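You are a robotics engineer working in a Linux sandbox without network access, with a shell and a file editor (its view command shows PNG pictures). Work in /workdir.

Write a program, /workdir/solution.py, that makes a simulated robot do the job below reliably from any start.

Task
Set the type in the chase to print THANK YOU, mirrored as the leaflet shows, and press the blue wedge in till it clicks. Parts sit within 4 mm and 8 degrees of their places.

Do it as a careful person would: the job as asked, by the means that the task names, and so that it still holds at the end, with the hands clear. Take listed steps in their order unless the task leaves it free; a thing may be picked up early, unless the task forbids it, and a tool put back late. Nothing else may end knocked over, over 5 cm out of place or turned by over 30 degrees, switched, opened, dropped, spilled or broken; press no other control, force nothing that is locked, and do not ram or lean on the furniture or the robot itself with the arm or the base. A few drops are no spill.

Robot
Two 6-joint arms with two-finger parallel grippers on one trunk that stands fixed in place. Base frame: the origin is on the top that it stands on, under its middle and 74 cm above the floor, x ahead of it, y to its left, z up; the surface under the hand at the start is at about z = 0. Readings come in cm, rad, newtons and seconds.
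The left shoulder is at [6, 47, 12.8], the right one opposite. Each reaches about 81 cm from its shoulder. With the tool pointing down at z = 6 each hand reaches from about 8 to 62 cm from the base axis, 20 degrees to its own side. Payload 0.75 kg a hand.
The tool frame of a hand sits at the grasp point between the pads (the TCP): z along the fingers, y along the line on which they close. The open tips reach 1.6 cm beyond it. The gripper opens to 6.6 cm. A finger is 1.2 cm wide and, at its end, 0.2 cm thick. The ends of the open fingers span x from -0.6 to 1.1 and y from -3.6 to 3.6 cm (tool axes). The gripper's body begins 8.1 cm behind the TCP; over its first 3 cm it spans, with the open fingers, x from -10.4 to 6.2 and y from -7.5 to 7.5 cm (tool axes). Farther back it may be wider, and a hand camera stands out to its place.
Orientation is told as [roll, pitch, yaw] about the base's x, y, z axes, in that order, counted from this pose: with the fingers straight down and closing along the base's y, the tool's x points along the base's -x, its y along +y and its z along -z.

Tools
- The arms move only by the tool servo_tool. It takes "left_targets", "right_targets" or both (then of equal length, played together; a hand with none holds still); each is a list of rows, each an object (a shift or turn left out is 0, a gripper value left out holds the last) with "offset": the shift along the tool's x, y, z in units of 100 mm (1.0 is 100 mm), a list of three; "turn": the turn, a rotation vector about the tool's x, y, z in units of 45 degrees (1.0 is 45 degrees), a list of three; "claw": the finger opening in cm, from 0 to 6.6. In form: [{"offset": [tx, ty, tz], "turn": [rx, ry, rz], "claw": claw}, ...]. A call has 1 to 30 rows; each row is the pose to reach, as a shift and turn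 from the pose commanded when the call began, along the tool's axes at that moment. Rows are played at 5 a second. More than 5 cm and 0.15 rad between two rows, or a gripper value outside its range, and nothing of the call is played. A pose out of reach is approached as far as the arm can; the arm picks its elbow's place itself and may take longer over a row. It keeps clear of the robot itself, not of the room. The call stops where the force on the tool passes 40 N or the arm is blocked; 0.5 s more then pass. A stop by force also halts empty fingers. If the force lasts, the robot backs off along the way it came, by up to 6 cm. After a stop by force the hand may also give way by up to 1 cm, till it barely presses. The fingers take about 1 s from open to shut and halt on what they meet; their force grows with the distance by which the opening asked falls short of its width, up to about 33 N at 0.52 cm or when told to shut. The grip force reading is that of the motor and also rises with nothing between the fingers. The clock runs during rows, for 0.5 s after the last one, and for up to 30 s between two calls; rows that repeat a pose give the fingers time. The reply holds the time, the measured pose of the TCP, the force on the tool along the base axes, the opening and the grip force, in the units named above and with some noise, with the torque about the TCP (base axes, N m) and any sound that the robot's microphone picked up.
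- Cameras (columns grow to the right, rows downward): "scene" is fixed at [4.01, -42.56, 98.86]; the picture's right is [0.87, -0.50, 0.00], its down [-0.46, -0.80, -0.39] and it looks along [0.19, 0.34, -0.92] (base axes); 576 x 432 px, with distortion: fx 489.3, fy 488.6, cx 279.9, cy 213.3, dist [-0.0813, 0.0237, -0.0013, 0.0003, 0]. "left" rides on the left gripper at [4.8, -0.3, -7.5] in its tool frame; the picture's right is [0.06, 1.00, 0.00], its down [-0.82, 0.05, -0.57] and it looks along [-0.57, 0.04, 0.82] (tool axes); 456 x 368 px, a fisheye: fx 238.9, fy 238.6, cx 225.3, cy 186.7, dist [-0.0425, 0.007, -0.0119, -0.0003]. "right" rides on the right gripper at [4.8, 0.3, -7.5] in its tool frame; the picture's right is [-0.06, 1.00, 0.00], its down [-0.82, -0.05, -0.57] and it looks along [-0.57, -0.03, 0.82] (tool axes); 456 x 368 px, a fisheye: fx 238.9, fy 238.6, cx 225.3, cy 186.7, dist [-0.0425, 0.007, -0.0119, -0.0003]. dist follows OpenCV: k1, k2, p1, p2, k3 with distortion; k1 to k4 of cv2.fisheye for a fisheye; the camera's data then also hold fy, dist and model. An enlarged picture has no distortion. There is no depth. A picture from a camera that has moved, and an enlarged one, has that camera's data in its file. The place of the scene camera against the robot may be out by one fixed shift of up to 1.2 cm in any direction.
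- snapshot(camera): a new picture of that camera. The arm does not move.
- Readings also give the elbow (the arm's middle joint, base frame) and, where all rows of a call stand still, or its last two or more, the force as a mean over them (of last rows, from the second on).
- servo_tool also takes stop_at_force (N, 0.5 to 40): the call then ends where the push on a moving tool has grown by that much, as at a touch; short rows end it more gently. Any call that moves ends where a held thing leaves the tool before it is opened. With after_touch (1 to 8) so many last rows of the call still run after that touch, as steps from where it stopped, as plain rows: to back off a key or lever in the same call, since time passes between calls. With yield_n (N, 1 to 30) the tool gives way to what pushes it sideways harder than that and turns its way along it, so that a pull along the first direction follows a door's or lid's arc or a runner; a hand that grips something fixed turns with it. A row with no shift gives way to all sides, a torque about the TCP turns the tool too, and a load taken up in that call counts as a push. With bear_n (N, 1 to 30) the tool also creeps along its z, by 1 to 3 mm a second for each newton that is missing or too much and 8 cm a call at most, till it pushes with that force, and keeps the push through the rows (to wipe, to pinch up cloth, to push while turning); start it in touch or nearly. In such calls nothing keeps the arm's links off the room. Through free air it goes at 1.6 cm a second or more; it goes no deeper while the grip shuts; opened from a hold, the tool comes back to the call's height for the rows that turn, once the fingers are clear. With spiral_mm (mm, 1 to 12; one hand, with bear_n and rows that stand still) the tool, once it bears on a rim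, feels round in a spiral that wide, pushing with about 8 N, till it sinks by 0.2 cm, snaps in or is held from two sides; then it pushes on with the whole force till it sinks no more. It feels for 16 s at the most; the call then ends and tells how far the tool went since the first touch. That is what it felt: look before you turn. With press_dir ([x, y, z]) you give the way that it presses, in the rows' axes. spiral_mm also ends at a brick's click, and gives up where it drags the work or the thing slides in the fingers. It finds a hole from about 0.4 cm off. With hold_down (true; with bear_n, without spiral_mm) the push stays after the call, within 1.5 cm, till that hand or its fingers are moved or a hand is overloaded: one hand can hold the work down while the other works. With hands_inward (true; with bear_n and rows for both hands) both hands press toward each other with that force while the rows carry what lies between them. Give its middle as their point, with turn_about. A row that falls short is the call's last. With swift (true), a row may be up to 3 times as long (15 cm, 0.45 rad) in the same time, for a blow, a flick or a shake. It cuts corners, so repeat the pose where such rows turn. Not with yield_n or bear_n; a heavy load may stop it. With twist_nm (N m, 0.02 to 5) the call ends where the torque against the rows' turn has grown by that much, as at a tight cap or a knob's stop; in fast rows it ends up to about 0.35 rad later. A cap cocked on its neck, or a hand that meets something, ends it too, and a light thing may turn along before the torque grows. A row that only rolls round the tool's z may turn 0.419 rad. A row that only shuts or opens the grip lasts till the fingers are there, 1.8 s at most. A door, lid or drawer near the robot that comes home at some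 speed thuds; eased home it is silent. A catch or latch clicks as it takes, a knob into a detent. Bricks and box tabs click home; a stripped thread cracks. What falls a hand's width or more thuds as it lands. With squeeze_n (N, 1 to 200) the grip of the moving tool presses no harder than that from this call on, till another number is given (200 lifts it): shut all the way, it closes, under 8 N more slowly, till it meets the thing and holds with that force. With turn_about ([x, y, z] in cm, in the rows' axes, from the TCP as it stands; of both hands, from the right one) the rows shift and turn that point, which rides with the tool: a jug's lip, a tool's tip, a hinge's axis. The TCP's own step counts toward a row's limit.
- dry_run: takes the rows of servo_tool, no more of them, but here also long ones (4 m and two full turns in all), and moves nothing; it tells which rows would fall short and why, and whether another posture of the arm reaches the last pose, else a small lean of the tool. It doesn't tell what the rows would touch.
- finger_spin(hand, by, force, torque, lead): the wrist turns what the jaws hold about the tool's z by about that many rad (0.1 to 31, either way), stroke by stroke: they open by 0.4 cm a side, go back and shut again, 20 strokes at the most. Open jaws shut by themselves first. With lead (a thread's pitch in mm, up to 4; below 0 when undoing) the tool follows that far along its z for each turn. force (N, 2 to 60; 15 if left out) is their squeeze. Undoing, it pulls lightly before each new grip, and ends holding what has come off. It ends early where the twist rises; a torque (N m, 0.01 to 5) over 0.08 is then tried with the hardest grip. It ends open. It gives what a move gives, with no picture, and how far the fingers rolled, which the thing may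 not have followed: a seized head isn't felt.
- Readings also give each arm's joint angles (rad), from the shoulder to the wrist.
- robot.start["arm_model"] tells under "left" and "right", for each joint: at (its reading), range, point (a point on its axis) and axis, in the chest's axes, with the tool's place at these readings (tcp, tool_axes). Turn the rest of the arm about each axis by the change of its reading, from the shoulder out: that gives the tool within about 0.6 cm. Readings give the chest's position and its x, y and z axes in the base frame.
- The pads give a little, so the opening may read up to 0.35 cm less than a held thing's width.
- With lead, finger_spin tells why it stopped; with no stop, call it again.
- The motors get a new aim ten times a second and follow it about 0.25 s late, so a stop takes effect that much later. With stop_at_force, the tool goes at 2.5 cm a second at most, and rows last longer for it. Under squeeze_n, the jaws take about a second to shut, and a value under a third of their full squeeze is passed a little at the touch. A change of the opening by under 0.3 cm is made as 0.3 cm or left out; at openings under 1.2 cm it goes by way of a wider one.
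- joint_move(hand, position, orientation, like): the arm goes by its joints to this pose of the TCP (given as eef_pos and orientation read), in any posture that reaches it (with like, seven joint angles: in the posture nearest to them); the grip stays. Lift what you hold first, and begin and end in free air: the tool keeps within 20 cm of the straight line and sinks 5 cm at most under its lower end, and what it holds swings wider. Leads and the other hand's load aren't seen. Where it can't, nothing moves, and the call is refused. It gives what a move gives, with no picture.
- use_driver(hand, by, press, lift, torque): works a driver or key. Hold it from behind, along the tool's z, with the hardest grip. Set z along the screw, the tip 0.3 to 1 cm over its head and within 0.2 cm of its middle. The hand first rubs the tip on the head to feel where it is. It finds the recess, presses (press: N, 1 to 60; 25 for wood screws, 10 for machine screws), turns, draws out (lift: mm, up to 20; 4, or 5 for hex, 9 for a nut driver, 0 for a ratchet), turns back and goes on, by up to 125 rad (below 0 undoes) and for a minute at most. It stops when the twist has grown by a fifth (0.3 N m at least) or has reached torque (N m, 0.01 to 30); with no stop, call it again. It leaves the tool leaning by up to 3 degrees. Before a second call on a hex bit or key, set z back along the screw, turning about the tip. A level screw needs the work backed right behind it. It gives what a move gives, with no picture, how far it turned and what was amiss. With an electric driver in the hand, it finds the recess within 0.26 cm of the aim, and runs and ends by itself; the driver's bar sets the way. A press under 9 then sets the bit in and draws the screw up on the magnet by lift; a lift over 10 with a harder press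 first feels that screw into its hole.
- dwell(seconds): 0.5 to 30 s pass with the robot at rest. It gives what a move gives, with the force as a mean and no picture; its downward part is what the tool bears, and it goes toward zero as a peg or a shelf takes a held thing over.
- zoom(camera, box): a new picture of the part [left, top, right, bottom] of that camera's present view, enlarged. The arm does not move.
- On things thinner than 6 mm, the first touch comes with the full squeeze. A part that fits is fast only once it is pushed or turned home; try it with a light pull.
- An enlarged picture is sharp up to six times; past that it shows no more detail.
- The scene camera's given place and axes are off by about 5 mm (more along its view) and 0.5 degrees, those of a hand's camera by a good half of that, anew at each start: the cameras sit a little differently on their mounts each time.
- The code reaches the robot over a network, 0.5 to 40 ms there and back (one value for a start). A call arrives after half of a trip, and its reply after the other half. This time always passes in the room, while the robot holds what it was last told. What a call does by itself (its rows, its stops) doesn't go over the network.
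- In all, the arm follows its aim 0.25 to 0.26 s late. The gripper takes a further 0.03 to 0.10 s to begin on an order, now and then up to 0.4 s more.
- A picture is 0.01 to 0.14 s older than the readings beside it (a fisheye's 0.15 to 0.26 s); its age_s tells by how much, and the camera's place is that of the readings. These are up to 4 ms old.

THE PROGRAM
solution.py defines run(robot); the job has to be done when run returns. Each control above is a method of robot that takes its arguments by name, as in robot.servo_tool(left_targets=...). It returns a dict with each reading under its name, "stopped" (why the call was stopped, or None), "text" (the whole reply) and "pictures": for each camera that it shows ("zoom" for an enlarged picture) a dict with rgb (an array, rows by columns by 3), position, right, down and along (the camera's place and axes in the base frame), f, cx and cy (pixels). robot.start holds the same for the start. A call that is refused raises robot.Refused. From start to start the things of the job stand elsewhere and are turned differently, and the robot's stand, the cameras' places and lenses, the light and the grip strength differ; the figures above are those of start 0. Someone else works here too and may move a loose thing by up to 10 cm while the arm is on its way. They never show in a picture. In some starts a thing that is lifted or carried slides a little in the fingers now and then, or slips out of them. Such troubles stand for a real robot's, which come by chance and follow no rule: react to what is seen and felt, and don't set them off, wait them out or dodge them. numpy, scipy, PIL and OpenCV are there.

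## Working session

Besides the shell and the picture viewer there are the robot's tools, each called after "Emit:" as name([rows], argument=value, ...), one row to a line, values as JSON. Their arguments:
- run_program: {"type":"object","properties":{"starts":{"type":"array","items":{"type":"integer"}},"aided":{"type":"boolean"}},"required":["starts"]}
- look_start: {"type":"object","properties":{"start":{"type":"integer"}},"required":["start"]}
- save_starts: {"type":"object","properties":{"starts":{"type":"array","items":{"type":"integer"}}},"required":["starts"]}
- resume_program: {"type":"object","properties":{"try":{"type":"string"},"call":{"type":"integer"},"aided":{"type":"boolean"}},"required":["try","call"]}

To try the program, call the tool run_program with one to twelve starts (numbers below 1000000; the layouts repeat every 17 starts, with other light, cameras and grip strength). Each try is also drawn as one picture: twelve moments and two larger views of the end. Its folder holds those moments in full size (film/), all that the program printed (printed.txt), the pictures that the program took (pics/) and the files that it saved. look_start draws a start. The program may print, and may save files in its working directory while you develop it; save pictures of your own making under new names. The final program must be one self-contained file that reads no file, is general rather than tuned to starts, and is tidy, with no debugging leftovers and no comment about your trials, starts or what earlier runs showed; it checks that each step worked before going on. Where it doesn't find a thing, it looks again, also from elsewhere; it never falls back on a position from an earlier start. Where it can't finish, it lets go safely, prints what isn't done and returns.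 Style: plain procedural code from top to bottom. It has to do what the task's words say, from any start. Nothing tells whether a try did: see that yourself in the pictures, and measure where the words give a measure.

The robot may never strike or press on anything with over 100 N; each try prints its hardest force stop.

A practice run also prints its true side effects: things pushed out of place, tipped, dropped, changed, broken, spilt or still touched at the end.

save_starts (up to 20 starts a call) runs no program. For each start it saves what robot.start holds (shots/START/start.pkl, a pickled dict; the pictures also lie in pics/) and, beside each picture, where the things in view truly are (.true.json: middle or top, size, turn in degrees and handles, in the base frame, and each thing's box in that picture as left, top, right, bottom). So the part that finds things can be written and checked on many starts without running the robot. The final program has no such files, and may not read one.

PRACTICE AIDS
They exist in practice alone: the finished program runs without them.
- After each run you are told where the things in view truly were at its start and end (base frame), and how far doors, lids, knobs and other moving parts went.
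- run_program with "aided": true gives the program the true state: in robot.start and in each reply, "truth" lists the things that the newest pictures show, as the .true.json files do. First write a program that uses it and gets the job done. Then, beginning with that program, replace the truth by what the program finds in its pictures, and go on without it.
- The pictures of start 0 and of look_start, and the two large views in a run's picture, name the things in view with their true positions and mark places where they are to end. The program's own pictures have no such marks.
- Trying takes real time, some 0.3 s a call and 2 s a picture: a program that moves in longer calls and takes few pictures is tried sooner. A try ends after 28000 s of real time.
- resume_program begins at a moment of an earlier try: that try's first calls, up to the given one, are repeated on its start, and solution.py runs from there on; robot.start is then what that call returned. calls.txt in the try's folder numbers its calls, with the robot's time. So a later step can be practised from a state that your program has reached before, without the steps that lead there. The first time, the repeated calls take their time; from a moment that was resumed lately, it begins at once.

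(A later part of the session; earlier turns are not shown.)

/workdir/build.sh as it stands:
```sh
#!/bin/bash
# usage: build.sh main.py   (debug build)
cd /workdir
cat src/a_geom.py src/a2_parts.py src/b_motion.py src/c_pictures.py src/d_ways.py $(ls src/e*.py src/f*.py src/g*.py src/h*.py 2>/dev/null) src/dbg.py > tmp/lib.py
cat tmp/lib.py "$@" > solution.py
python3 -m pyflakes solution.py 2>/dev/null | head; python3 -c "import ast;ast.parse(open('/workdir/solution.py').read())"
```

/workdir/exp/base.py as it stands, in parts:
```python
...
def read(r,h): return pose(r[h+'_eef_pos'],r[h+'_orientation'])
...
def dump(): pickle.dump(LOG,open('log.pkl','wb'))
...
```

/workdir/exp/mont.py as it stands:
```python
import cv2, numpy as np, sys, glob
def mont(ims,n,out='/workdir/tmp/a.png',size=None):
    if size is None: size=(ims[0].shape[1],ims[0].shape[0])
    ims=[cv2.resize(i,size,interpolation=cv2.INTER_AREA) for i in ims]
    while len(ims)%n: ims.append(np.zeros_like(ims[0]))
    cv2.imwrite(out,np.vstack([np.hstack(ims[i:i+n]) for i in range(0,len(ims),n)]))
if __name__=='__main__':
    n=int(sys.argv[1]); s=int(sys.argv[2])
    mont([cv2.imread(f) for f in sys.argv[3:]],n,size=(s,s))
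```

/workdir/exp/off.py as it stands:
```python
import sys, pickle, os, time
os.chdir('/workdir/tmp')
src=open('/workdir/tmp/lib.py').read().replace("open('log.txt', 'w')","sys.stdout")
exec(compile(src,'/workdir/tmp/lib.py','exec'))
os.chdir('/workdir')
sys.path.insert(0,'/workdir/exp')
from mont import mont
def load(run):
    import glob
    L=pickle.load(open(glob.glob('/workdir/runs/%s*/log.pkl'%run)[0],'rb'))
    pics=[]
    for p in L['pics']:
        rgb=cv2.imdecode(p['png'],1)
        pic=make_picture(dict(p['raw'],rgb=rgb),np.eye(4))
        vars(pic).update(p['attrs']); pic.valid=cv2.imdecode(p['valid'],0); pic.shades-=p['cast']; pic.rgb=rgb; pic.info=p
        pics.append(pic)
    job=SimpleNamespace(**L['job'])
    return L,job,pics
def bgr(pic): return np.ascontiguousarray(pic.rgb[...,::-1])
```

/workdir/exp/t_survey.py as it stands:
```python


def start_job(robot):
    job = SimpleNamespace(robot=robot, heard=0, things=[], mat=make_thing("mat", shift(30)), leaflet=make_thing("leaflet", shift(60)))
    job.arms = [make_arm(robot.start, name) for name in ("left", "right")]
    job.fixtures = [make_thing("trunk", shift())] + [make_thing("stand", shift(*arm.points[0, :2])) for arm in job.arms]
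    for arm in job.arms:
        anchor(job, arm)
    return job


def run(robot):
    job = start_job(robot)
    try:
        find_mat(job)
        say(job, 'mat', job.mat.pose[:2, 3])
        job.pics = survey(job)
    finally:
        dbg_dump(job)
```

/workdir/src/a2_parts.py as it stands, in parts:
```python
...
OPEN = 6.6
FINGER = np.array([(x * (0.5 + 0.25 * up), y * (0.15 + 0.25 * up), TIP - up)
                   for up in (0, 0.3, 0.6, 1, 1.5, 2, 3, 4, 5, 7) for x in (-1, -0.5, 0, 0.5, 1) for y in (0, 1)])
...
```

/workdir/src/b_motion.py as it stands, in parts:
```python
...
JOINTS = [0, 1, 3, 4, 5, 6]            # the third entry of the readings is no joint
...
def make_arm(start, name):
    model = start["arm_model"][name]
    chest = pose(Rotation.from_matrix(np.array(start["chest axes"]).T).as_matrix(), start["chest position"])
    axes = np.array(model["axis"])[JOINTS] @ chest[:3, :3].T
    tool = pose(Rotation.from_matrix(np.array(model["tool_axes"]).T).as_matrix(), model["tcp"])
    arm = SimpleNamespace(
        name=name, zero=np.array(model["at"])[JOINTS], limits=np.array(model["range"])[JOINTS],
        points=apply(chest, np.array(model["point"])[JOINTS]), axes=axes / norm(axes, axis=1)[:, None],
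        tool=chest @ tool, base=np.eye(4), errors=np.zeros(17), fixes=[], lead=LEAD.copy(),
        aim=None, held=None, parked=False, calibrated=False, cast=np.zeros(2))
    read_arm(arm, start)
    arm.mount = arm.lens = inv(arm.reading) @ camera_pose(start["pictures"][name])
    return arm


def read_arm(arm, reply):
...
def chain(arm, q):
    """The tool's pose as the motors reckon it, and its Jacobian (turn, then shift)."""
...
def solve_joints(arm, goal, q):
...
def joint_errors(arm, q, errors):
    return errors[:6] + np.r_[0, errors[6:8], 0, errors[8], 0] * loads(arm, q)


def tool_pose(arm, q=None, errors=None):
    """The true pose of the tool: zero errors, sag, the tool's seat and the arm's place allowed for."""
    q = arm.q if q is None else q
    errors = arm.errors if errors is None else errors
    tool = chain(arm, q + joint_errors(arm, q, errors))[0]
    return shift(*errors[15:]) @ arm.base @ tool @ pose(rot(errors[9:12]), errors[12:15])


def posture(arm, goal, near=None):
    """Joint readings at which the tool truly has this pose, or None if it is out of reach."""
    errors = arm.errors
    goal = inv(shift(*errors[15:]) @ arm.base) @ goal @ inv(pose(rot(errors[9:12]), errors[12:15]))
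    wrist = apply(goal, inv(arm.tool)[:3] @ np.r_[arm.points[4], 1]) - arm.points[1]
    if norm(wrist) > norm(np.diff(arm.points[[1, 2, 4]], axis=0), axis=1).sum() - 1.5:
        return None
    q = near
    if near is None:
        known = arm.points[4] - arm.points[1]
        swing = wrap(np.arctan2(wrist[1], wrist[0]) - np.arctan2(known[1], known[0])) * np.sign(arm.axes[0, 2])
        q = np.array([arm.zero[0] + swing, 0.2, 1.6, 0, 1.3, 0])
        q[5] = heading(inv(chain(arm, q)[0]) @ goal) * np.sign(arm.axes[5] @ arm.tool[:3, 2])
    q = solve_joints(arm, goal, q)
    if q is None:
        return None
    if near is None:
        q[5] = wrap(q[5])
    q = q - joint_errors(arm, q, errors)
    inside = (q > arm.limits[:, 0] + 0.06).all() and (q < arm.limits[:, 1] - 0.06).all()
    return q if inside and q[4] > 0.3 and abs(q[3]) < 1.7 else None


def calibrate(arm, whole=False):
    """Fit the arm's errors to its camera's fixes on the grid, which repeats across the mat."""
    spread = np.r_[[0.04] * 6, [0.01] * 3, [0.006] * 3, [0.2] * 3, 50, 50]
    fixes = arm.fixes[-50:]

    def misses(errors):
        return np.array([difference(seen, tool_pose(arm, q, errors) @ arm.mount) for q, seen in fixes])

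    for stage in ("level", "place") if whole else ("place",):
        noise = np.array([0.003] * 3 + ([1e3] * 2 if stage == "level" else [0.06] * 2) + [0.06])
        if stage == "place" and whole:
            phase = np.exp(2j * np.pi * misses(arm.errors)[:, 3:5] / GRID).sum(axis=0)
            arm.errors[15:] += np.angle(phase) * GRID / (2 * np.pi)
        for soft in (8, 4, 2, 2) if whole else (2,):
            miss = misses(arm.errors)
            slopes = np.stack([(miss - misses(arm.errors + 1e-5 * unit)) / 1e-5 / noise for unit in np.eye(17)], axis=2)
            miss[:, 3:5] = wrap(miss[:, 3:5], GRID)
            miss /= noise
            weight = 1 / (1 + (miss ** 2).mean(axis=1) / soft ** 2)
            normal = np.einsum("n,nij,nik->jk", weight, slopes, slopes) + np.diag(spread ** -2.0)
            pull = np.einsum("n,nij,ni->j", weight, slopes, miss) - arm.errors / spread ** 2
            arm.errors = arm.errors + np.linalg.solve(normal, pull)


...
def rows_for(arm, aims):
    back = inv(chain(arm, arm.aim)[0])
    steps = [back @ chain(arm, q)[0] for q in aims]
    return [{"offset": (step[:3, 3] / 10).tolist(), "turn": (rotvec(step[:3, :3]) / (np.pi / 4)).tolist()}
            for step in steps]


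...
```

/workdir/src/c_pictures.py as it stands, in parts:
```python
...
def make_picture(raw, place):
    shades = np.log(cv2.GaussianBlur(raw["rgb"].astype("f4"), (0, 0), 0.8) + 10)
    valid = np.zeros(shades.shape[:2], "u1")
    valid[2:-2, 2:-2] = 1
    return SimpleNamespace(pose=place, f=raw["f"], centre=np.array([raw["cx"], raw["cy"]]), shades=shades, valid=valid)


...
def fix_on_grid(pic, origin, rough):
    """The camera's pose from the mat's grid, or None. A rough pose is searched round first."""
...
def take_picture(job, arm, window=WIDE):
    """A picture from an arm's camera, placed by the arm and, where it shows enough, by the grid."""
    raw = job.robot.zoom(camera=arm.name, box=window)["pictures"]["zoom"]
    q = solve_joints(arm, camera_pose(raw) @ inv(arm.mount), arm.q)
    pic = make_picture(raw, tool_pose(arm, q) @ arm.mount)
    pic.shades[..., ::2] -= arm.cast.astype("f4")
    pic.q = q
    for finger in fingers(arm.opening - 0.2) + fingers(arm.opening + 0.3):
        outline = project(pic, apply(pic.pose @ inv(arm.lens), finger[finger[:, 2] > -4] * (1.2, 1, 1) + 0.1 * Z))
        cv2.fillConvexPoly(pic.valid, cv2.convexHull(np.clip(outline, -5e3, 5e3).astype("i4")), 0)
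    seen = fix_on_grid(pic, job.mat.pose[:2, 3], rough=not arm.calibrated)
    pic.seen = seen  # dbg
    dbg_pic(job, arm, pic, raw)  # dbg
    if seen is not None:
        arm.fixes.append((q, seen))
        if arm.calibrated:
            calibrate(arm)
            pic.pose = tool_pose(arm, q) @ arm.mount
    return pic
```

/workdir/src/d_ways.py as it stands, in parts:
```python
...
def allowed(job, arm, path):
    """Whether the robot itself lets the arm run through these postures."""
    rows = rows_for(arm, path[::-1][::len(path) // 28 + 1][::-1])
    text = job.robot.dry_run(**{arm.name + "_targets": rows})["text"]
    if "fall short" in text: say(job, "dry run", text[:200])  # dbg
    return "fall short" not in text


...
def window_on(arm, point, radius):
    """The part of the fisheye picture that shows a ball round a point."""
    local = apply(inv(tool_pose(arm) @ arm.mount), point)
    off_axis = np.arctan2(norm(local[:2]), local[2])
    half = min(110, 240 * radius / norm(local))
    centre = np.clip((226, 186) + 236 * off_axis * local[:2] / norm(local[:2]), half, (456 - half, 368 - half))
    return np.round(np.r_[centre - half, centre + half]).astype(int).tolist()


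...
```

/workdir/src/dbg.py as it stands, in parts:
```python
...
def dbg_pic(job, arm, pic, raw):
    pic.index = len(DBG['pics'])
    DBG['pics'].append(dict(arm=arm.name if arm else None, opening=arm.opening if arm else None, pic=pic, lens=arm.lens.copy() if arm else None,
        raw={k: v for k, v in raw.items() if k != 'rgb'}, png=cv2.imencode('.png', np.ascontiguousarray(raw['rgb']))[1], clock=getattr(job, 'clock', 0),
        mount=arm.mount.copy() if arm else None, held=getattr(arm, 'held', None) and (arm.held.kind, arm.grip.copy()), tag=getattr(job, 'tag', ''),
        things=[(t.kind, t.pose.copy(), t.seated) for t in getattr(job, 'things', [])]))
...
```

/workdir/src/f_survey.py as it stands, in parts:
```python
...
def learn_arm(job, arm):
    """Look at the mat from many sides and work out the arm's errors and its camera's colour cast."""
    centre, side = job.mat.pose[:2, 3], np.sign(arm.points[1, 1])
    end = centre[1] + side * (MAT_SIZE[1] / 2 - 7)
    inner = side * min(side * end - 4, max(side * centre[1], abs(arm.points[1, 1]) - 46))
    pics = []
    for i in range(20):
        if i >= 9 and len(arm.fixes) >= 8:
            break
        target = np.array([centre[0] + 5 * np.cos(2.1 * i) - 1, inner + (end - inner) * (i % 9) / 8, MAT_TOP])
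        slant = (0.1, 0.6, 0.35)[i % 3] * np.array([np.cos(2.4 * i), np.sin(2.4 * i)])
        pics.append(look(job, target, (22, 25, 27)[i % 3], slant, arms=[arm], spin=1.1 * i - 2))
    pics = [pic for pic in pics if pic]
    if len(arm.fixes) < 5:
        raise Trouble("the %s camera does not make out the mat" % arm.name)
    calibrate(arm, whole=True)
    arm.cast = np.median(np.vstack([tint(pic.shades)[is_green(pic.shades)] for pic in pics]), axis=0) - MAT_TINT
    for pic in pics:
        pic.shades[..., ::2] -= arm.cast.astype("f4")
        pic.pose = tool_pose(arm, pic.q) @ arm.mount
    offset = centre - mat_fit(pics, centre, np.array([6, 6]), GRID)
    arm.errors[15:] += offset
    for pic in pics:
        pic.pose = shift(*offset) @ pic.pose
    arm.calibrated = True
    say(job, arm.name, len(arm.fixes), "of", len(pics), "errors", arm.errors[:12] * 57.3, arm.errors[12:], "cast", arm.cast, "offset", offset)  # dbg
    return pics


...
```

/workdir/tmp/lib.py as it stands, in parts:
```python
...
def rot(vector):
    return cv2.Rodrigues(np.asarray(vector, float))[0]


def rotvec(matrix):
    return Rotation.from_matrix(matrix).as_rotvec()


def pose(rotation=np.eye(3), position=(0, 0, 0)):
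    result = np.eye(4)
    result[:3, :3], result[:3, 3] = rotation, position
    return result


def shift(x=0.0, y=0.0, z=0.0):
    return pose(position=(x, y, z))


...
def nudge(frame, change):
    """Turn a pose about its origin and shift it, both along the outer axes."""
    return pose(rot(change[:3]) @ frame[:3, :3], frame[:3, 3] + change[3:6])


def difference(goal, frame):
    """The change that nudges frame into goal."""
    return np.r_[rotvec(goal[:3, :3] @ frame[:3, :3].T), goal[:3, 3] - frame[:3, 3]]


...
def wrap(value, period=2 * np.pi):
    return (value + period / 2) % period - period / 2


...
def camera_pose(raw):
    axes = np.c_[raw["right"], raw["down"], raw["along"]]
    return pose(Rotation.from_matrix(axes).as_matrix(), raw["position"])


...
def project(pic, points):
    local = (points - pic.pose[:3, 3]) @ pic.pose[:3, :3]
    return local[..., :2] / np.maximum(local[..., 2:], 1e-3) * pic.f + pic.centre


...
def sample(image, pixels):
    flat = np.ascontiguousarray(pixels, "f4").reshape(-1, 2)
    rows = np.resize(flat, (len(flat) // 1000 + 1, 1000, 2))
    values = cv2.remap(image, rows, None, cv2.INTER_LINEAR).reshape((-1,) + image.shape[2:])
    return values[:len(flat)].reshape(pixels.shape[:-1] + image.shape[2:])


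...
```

```bash
cd /workdir; export OMP_NUM_THREADS=1 OPENBLAS_NUM_THREADS=1; cat > tmp/t.py <<'EOF'
exec(open('/workdir/exp/off.py').read())
L=pickle.load(open('runs/009_start2/log.pkl','rb'))
arm=L['arms'][1]
calls=L['calls']; clocks=np.array([c['clock'] for c in calls])
fx=[]
for n,p in enumerate(L['pics']):
    i=np.nonzero(clocks==p['clock'])[0][0]
    qs=[]
    for k in (i-1,i):
        read_arm(arm,calls[k]); qs.append(arm.q)
    qa=np.array(calls[i]['right_joint angles'])[JOINTS]
    q=solve_joints(arm,camera_pose(p['raw'])@inv(p['mount']),arm.q)
    if n<9: print((qs[1]-qs[0])*1000,(q-qs[1])*1000,(qa-qs[1])*1000)
L,job,pics=load('010_start0')
calls=L['calls']; clocks=np.array([c['clock'] for c in calls])
arm=job.arms[1]
for p in pics:
    if p.info['arm']=='right' and p.seen is not None:
        i=np.nonzero(clocks==p.info['clock'])[0][0]
        read_arm(arm,calls[i]); 
        d=difference(p.seen,tool_pose(arm,p.q)@arm.mount); d[3:5]=wrap(d[3:5],2)
        dq=np.linalg.solve(chain(arm,p.q)[1],difference(nudge(tool_pose(arm,p.q)@arm.mount,d)@inv(arm.mount),tool_pose(arm,p.q)))
        print(p.index,(p.q-arm.q)*1000,'res',dq*1000,np.array(p.grid[:2])*[1,1000])
EOF
python3 tmp/t.py
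```

```text
[-0.05  1.75 -1.2   0.13  2.27 -0.12] [-0.24  0.4  -0.73  0.3  -1.11 -1.06] [ 0.19  0.04  0.37  0.81 -1.04 -0.47]
[ 0.24 -0.6   0.81 -0.   -0.21  0.24] [-0.14  0.62 -1.91  0.71  0.86 -0.1 ] [-0.24 -0.11 -0.42  0.16  0.48  0.45]
[-0.18 -0.03  1.25  0.01 -1.22  1.82] [ 0.    1.33 -2.26 -0.59  1.7  -0.86] [-0.04  2.25 -1.02 -0.83  1.92 -0.  ]
[ 0.17  0.83  0.25  0.   -1.08  0.17] [-0.25  1.18 -1.4  -0.25 -0.2  -0.89] [-1.07 -0.04 -0.02  0.82 -0.55 -1.8 ]
[ 0.15  0.47 -1.09  0.    0.62  0.14] [ 0.32  0.27 -0.11  0.58 -1.67 -1.02] [ 0.11 -0.71  0.16 -0.55 -1.64 -1.87]
[ 0.04 -0.31  1.63 -0.   -1.32  0.04] [ 0.08  0.35 -0.51  0.84 -0.62 -1.41] [-1.48  0.7  -0.72 -0.05  0.32 -2.75]
[-0.78  0.54  0.41  1.62  0.5  -1.63] [ 0.53  0.97 -1.19 -1.49 -0.1   1.83] [ 0.13  0.32 -0.84 -0.72  0.22  2.25]
[ 0.01 -0.28 -1.16 -0.8   0.72  0.42] [ 0.4   1.38 -1.06 -0.68 -1.45  0.3 ] [ 0.18  0.31  0.23 -1.08 -1.11  0.87]
[ 0.4   2.75  1.22 -0.92 -1.87  0.91] [-0.83  0.52 -0.35  0.09 -0.03 -0.36] [-0.43  0.91 -0.57  0.98  0.51  0.1 ]
12 [ 0.49 -1.    1.33  0.88  1.53 -0.65] res [ 2.18 -3.07  3.76 -4.43 -3.67  5.14] [0.99 0.39]
13 [ 0.58 -1.48  3.05  0.21 -1.47 -1.48] res [-1.93 -1.21 -0.98  2.81  0.89 -0.79] [0.98 0.32]
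14 [ 0.58 -1.67  1.5  -0.37 -1.87 -0.95] res [ 0.94  0.83  1.09 -1.53  1.49  2.51] [0.94 0.45]
15 [ 0.25  0.9  -1.08  1.59 -0.24 -0.95] res [ 0.12  4.52 -6.42 -1.85  5.58  2.08] [0.98 0.61]
16 [ 0.25  0.42 -0.99  2.82 -0.54 -0.35] res [-1.2   0.46 -0.52  0.74 -0.8   0.69] [0.98 0.64]
17 [ 2.61  0.26  0.15  1.67 -0.05  1.47] res [ 4.95  0.65  2.77 -2.68  1.08  6.57] [0.96 0.43]
18 [ 0.38  0.38 -0.54 -0.5  -0.79 -1.67] res [ 0.92 -1.23  1.2  -0.92  1.68  3.11] [0.96 0.46]
19 [-0.31 -0.37  0.06  1.39  0.16 -1.02] res [-5.76 -3.05  2.2   6.04  0.14 -7.19] [0.97 0.76]
20 [-0.29  1.78 -2.51 -0.19  0.97 -1.22] res [ 0.23  0.77  2.42 -2.95 -0.42 -1.76] [0.91 0.47]
21 [ 0.05 -1.43  3.33  0.47 -2.78 -0.71] res [ 4.99 -0.64 -1.53 -9.28  2.93  3.67] [0.92 0.68]
22 [ 0.6  -1.11  1.08  0.65  0.75 -0.02] res [-0.43 -0.11  1.18 -1.36 -2.02 -0.8 ] [0.9  0.63]
23 [ 0.95 -1.14  2.47  0.73  0.27 -0.75] res [ 0.49 -0.52 -2.5  -1.38  0.54  0.75] [0.98 0.71]
24 [ 1.05  0.43  0.16 -0.75 -0.93  0.27] res [-0.96  2.24 -2.9  -1.28  2.6   0.44] [0.91 0.32]
25 [-0.98  0.66 -0.19  1.1  -0.01 -1.5 ] res [ 2.7   4.97 -2.56 -4.39  2.8   4.89] [0.9  0.35]
26 [ 0.15 -0.26 -0.38 -1.04 -0.4  -0.69] res [-1.23  2.1  -0.2   3.32 -1.18 -4.66] [0.96 0.53]
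27 [-0.91 -1.08  1.44  1.02 -1.51 -1.69] res [-0.01  1.37 -3.88  0.95  4.58  0.65] [0.94 0.37]
28 [ 1.18 -0.78  1.72  1.92  1.12  1.33] res [-1.46 -3.25  2.18  2.16 -2.53 -0.6 ] [0.94 0.37]
29 [ 1.21  0.77 -2.11  0.73  3.71  0.57] res [-2.15  2.07 -1.44  5.89 -0.31 -7.76] [0.92 1.15]
30 [-0.73 -0.35  0.04  0.32  0.23 -1.27] res [ 0.58 -3.62  0.18  2.54 -1.93 -3.79] [0.95 0.7 ]
31 [ 0.21 -0.91  0.64  0.42 -1.28 -1.46] res [-6.3   0.65  3.59  6.95 -6.08 -7.38] [0.92 1.08]
```

```bash
cd /workdir; export OMP_NUM_THREADS=1 OPENBLAS_NUM_THREADS=1; cat > tmp/t.py <<'EOF'
exec(open('/workdir/exp/off.py').read())
ims=[]
for r in ('010_start0','010_start4'):
    L,job,pics=load(r)
    for arm in job.arms:
        P=[p for p in pics if p.info['arm']==arm.name]
        im=np.percentile(np.array([p.rgb for p in P]),80,axis=0).astype('u1')
        im=cv2.resize(np.clip(im*1.8,0,255).astype('u1'),None,fx=4,fy=4,interpolation=cv2.INTER_CUBIC)
        for lens,col in ((arm.mount,(0,0,255)),(pose(rot(arm.errors[9:12]),arm.errors[12:15])@arm.mount,(0,255,0))):
            p=SimpleNamespace(pose=lens,f=P[0].f,centre=P[0].centre)
            for s in(-1,1):
                pts=np.array([[.5+.25*3,3.3,1.6-3],[.5,3.3,1.6],[-.5,3.3,1.6],[-.5-.25*3,3.3,1.6-3],[-.5,3.3,1.6],[.5,3.3,1.6],[.5,3.45,1.6],[1.25,3.45+.75,-1.4]])*[1,s,1]
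                cv2.polylines(im,[((project(p,pts)+.5)*4).astype('i4')],False,col,1)
        ims.append(np.ascontiguousarray(im[1200:1600,380:1440]))
mont(ims,2,size=(848,320))
EOF
python3 tmp/t.py
```

```text
(no output)
```

View /workdir/tmp/a.png

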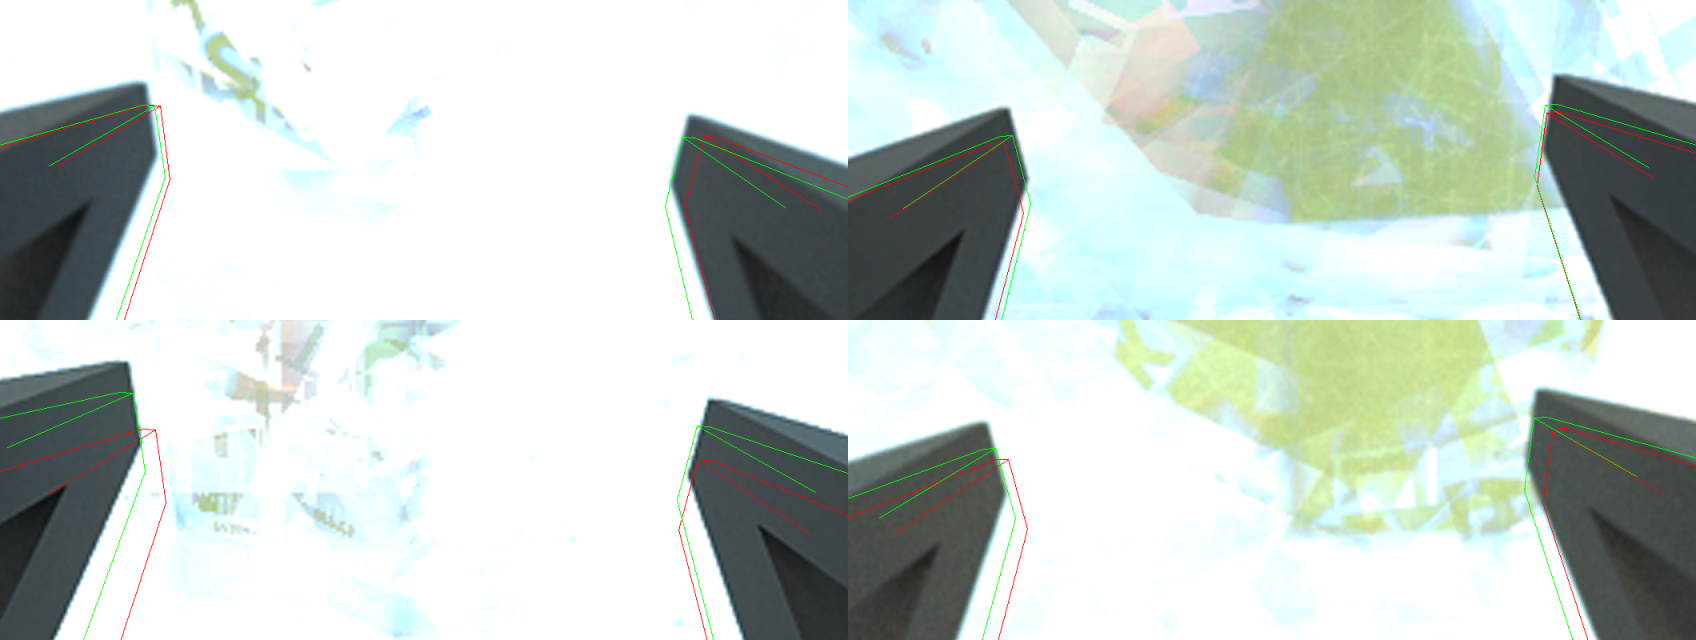

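```bash
cd /workdir; export OMP_NUM_THREADS=1 OPENBLAS_NUM_THREADS=1; python3 - <<'EOF'
def sub(f,a,b):
    s=open(f).read(); assert a in s,(f,a); open(f,'w').write(s.replace(a,b))
f='/workdir/src/b_motion.py'
sub(f,'''    """The true pose of the tool: zero errors, sag, the tool's seat and the arm's place allowed for."""''','''    """The true pose of the tool, with the joints' zero errors and sag and the arm's place allowed for."""''')
sub(f,'''    tool = chain(arm, q + joint_errors(arm, q, errors))[0]
    return shift(*errors[15:]) @ arm.base @ tool @ pose(rot(errors[9:12]), errors[12:15])
''','''    return shift(*errors[15:]) @ chain(arm, q + joint_errors(arm, q, errors))[0]


def lens(arm, errors=None):
    """The true pose of the hand's camera on the tool."""
    errors = arm.errors if errors is None else errors
    return pose(rot(errors[9:12]), errors[12:15]) @ arm.mount
''')
sub(f,'''    goal = inv(shift(*errors[15:]) @ arm.base) @ goal @ inv(pose(rot(errors[9:12]), errors[12:15]))
''','''    goal = shift(*-errors[15:]) @ goal
''')
sub(f,"tool_pose(arm, q, errors) @ arm.mount) for","tool_pose(arm, q, errors) @ lens(arm, errors)) for")
sub(f,"base=np.eye(4), ","")
sub(f,"arm.mount = arm.lens = ","arm.mount = ")
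sub(f,'''    steps = [back @ chain(arm, q)[0] for q in aims]
    return [{"offset": (step[:3, 3] / 10).tolist(), "turn": (rotvec(step[:3, :3]) / (np.pi / 4)).tolist()}
            for step in steps]
''','''    rows, last = [], np.zeros(3)
    for q in aims:
        step = back @ chain(arm, q)[0]
        short = rotvec(step[:3, :3])
        last = min(short, short * (1 - 2 * np.pi / max(norm(short), 1e-9)), key=lambda vector: norm(vector - last))
        rows.append({"offset": (step[:3, 3] / 10).tolist(), "turn": (last / (np.pi / 4)).tolist()})
    return rows
''')
sub(f,"[0.006] * 3, [0.2] * 3, 50, 50]","[0.005] * 3, [0.25] * 3, 50, 50]")
f='/workdir/src/c_pictures.py'
sub(f,"tool_pose(arm, q) @ arm.mount","tool_pose(arm, q) @ lens(arm)")
sub(f,"inv(arm.lens), finger[finger[:, 2] > -4] * (1.2, 1, 1) + 0.1 * Z))","inv(lens(arm)), finger[finger[:, 2] > -4] + 0.1 * Z))")
sub('/workdir/src/d_ways.py',"inv(tool_pose(arm) @ arm.mount)","inv(tool_pose(arm) @ lens(arm))")
sub('/workdir/src/f_survey.py',"tool_pose(arm, pic.q) @ arm.mount","tool_pose(arm, pic.q) @ lens(arm)")
sub('/workdir/src/dbg.py',"lens=arm.lens.copy()","lens=lens(arm)")
sub('/workdir/src/a2_parts.py',"(x * (0.5 + 0.25 * up), y","(0.25 + x * (0.6 + 0.25 * up), y")
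sub('/workdir/src/d_ways.py','text[:200])','text[text.find("("):][:100])')
EOF
./build.sh exp/t_survey.py
cat > tmp/t.py <<'EOF'
exec(open('/workdir/exp/off.py').read())
L=pickle.load(open('runs/009_start2/log.pkl','rb'))
pics=[]
for p in L['pics']:
    rgb=cv2.imdecode(p['png'],1); pic=make_picture(dict(p['raw'],rgb=rgb),p['C']); pic.rgb=rgb
    pic.valid[330:]=0
    s=fix_on_grid(pic,np.array([32.5,-18]),True)
    print(getattr(pic,'grid',None) and np.array(pic.grid)*[1,1000,1], s is not None and s[:3,3], s is not None and difference(s,pic.pose)[3:])
    if s is not None: pic.pose=s; pics.append(pic)
pickle.dump([(p.rgb,p.pose,p.f,p.centre) for p in pics],open('tmp/p9.pkl','wb'))
EOF
python3 tmp/t.py
```

```text
[   0.89    0.74 3021.  ] [ 28.86 -26.05  13.48] [-0.22  0.35  0.  ]
[   0.9     0.76 2966.  ] [ 28.55 -25.94  13.48] [-0.24  0.35  0.01]
[   0.87    0.77 3042.  ] [ 28.51 -25.84  12.51] [-0.19  0.38  0.  ]
[  0.98   1.16 998.  ] [ 32.23 -21.5   13.5 ] [-0.14  0.42 -0.03]
[  0.99   1.21 929.  ] [ 32.27 -21.39  13.61] [-0.17  0.41 -0.02]
[  0.88   1.86 629.  ] [ 32.17 -21.54  12.52] [-0.13  0.4  -0.02]
[   0.89    0.61 3152.  ] [ 31.61 -26.41  13.45] [-0.15  0.39  0.03]
[   0.92    0.54 3344.  ] [ 31.82 -26.6   13.74] [-0.16  0.39 -0.  ]
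[   0.84    0.83 3162.  ] [ 31.86 -26.72  12.52] [-0.15  0.36  0.02]
[   0.89    0.61 2789.  ] [ 31.15 -24.99  13.5 ] [-0.19  0.38  0.01]
[   0.87    0.63 2736.  ] [ 31.47 -24.81  13.53] [-0.18  0.36 -0.01]
[   0.82    0.8  2555.  ] [ 31.3  -24.98  12.52] [-0.18  0.4  -0.  ]
[  0.93   1.57 487.  ] [ 30.43 -18.41  13.35] [ 0.01 -1.43 -0.17]
[  0.94   1.52 461.  ] [ 30.15 -18.45  13.34] [-0.05 -1.5  -0.16]
[  0.97   2.49 277.  ] False False
[   0.88    0.75 2195.  ] [ 31.49 -11.76  13.23] [-0.06  0.51 -0.16]
[   0.88    0.72 2296.  ] [ 31.48 -11.53  13.46] [-0.06  0.49 -0.16]
[   0.83    1.05 2129.  ] [ 31.52 -11.51  12.28] [-0.01  0.56 -0.15]
[  0.8    1.79 537.  ] [ 30.89 -21.25  13.51] [-0.2   0.37 -0.02]
[  0.79   1.56 626.  ] [ 31.05 -21.23  13.44] [-0.23  0.41 -0.06]
[  0.8    8.05 386.  ] False False
[  0.95   1.23 730.  ] [ 28.1  -20.56  13.43] [-0.27  0.42 -0.07]
[  0.96   1.19 730.  ] [ 28.25 -20.44  13.73] [-0.26  0.44 -0.05]
[  0.93   1.43 613.  ] [ 28.03 -20.74  12.42] [-0.25  0.44 -0.04]
```

```bash
cd /workdir; export OMP_NUM_THREADS=1 OPENBLAS_NUM_THREADS=1; cat > tmp/t.py <<'EOF'
exec(open('/workdir/exp/off.py').read())
P=pickle.load(open('tmp/p9.pkl','rb'))
pics=[]
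for i,(rgb,C,f,c) in enumerate(P):
    if i in(12,13): C=shift(0,2)@C
    pics.append(SimpleNamespace(rgb=rgb,pose=C,f=f,centre=c))
# profiles across each wall, at z=2.3
from scipy.signal import find_peaks
for name,ax,sg,rng in (('far',0,1,(4,7)),('near',0,-1,(4,8)),('right',1,-1,(5,8.3)),('left',1,1,(5,8.3))):
  print(name)
  for i,p in enumerate(pics):
    if i%3==1: continue
    t=np.arange(*rng,0.01); 
    best=None
    for c0 in (-3.3,0,3.3):
        if name=='near' and c0==0: continue
        o=np.linspace(-.5,.5,11)+c0
        pts=np.zeros((len(t),11,3)); pts[...,2]=2.3; pts[...,ax]=sg*t[:,None]; pts[...,1-ax]=o; pts[...,:2]+=(30,-18)
        uv=project(p,pts)
        if uv.min()<2 or uv[...,0].max()>453 or uv[...,1].max()>325: continue
        if best is None or uv[...,1].mean()<best[...,1].mean(): best=uv
    if best is None: continue
    v=sample(p.rgb.astype('f4'),best).mean(1)
    g=np.gradient(cv2.GaussianBlur(v,(1,0),0,sigmaY=1.5,sigmaX=0.01) if 0 else v,axis=0).mean(1); g=np.convolve(g,np.ones(5)/5,'same')
    pk,_=find_peaks(np.abs(g),height=1.0,distance=5)
    cam=sg*(p.pose[ax,3]-(30,-18)[ax])
    print('  %2d cam %.1f h %.1f'%(i,cam,p.pose[2,3]-2.3),['%.2f(%+.0f)'%(t[k],g[k]) for k in pk])
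EOF
python3 tmp/t.py
```

```text
far
   3 cam 2.2 h 11.2 ['4.33(-2)', '4.45(-11)', '4.66(+15)', '4.77(-8)', '4.83(+9)', '6.10(-17)', '6.49(+1)']
   5 cam 2.2 h 10.2 ['4.32(-3)', '4.43(-11)', '4.67(+16)', '4.77(-10)', '4.83(+12)', '4.89(-1)', '6.11(-16)', '6.45(+1)']
  12 cam 0.4 h 11.1 ['4.19(-3)', '4.28(-14)', '4.65(+18)', '4.77(-16)', '4.82(+18)', '4.88(-1)', '6.10(-14)', '6.30(+1)']
  14 cam 1.5 h 10.9 ['4.24(-1)', '4.36(-10)', '4.64(+12)', '4.74(-8)', '4.81(+10)', '4.87(-1)', '6.08(-8)']
  15 cam 1.5 h 11.2 ['4.23(-1)', '4.36(-9)', '4.63(+11)', '4.73(-6)', '4.80(+8)', '4.87(-1)', '6.08(-7)']
  17 cam 0.9 h 11.2 ['4.20(-3)', '4.32(-12)', '4.64(+16)', '4.75(-12)', '4.82(+13)', '4.88(-1)', '6.10(-15)', '6.34(+1)']
  18 cam 1.0 h 11.1 ['4.21(-2)', '4.33(-10)', '4.64(+15)', '4.75(-11)', '4.81(+12)', '4.87(-1)', '6.09(-14)', '6.37(+1)']
  20 cam -1.7 h 11.4 ['4.06(-10)', '4.60(+11)', '4.71(-11)', '4.79(+14)', '4.87(-1)', '6.09(-8)']
  21 cam -2.0 h 10.1 ['4.02(-5)', '4.60(+10)', '4.72(-10)', '4.81(+15)', '4.89(-1)', '6.10(-7)']
near
  20 cam 1.7 h 11.4 ['4.40(-8)', '4.65(+19)', '4.75(-11)', '4.81(+18)', '4.87(-1)', '6.02(+2)', '6.09(-24)', '6.78(+3)', '6.85(-2)']
  21 cam 2.0 h 10.1 ['4.39(-8)', '4.64(+21)', '4.75(-13)', '4.81(+21)', '4.86(-1)', '6.02(+2)', '6.09(-26)', '6.74(+3)', '6.80(-3)']
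right
   0 cam 8.1 h 11.2 ['5.98(+3)', '7.29(+1)', '7.36(-20)', '7.97(+2)', '8.04(-2)']
   2 cam 7.8 h 10.2 ['5.97(+1)', '7.30(+1)', '7.36(-21)', '7.43(+1)', '7.95(+2)', '8.01(-2)']
   6 cam 8.4 h 11.1 ['5.97(+5)', '7.29(+2)', '7.35(-26)', '7.49(+2)', '8.01(+2)', '8.08(-2)']
   8 cam 8.7 h 10.2 ['5.97(+7)', '7.29(+2)', '7.35(-27)', '7.53(+2)', '8.06(+2)', '8.12(-2)']
   9 cam 7.0 h 11.2 ['5.96(+7)', '7.29(+1)', '7.36(-25)', '7.85(+2)', '7.91(-2)']
  11 cam 7.0 h 10.2 ['5.95(+9)', '7.29(+1)', '7.35(-30)', '7.83(+2)', '7.90(-2)']
left
  14 cam 6.2 h 10.9 ['5.95(-2)', '6.01(+11)', '6.07(-1)', '6.13(+4)', '7.37(+1)', '7.42(-31)', '7.53(+2)', '7.76(+3)', '7.82(-3)']
  15 cam 6.5 h 11.2 ['5.91(-2)', '6.02(+10)', '6.13(+3)', '7.36(+1)', '7.42(-29)', '7.49(+1)', '7.54(+1)', '7.79(+3)', '7.85(-3)']
```

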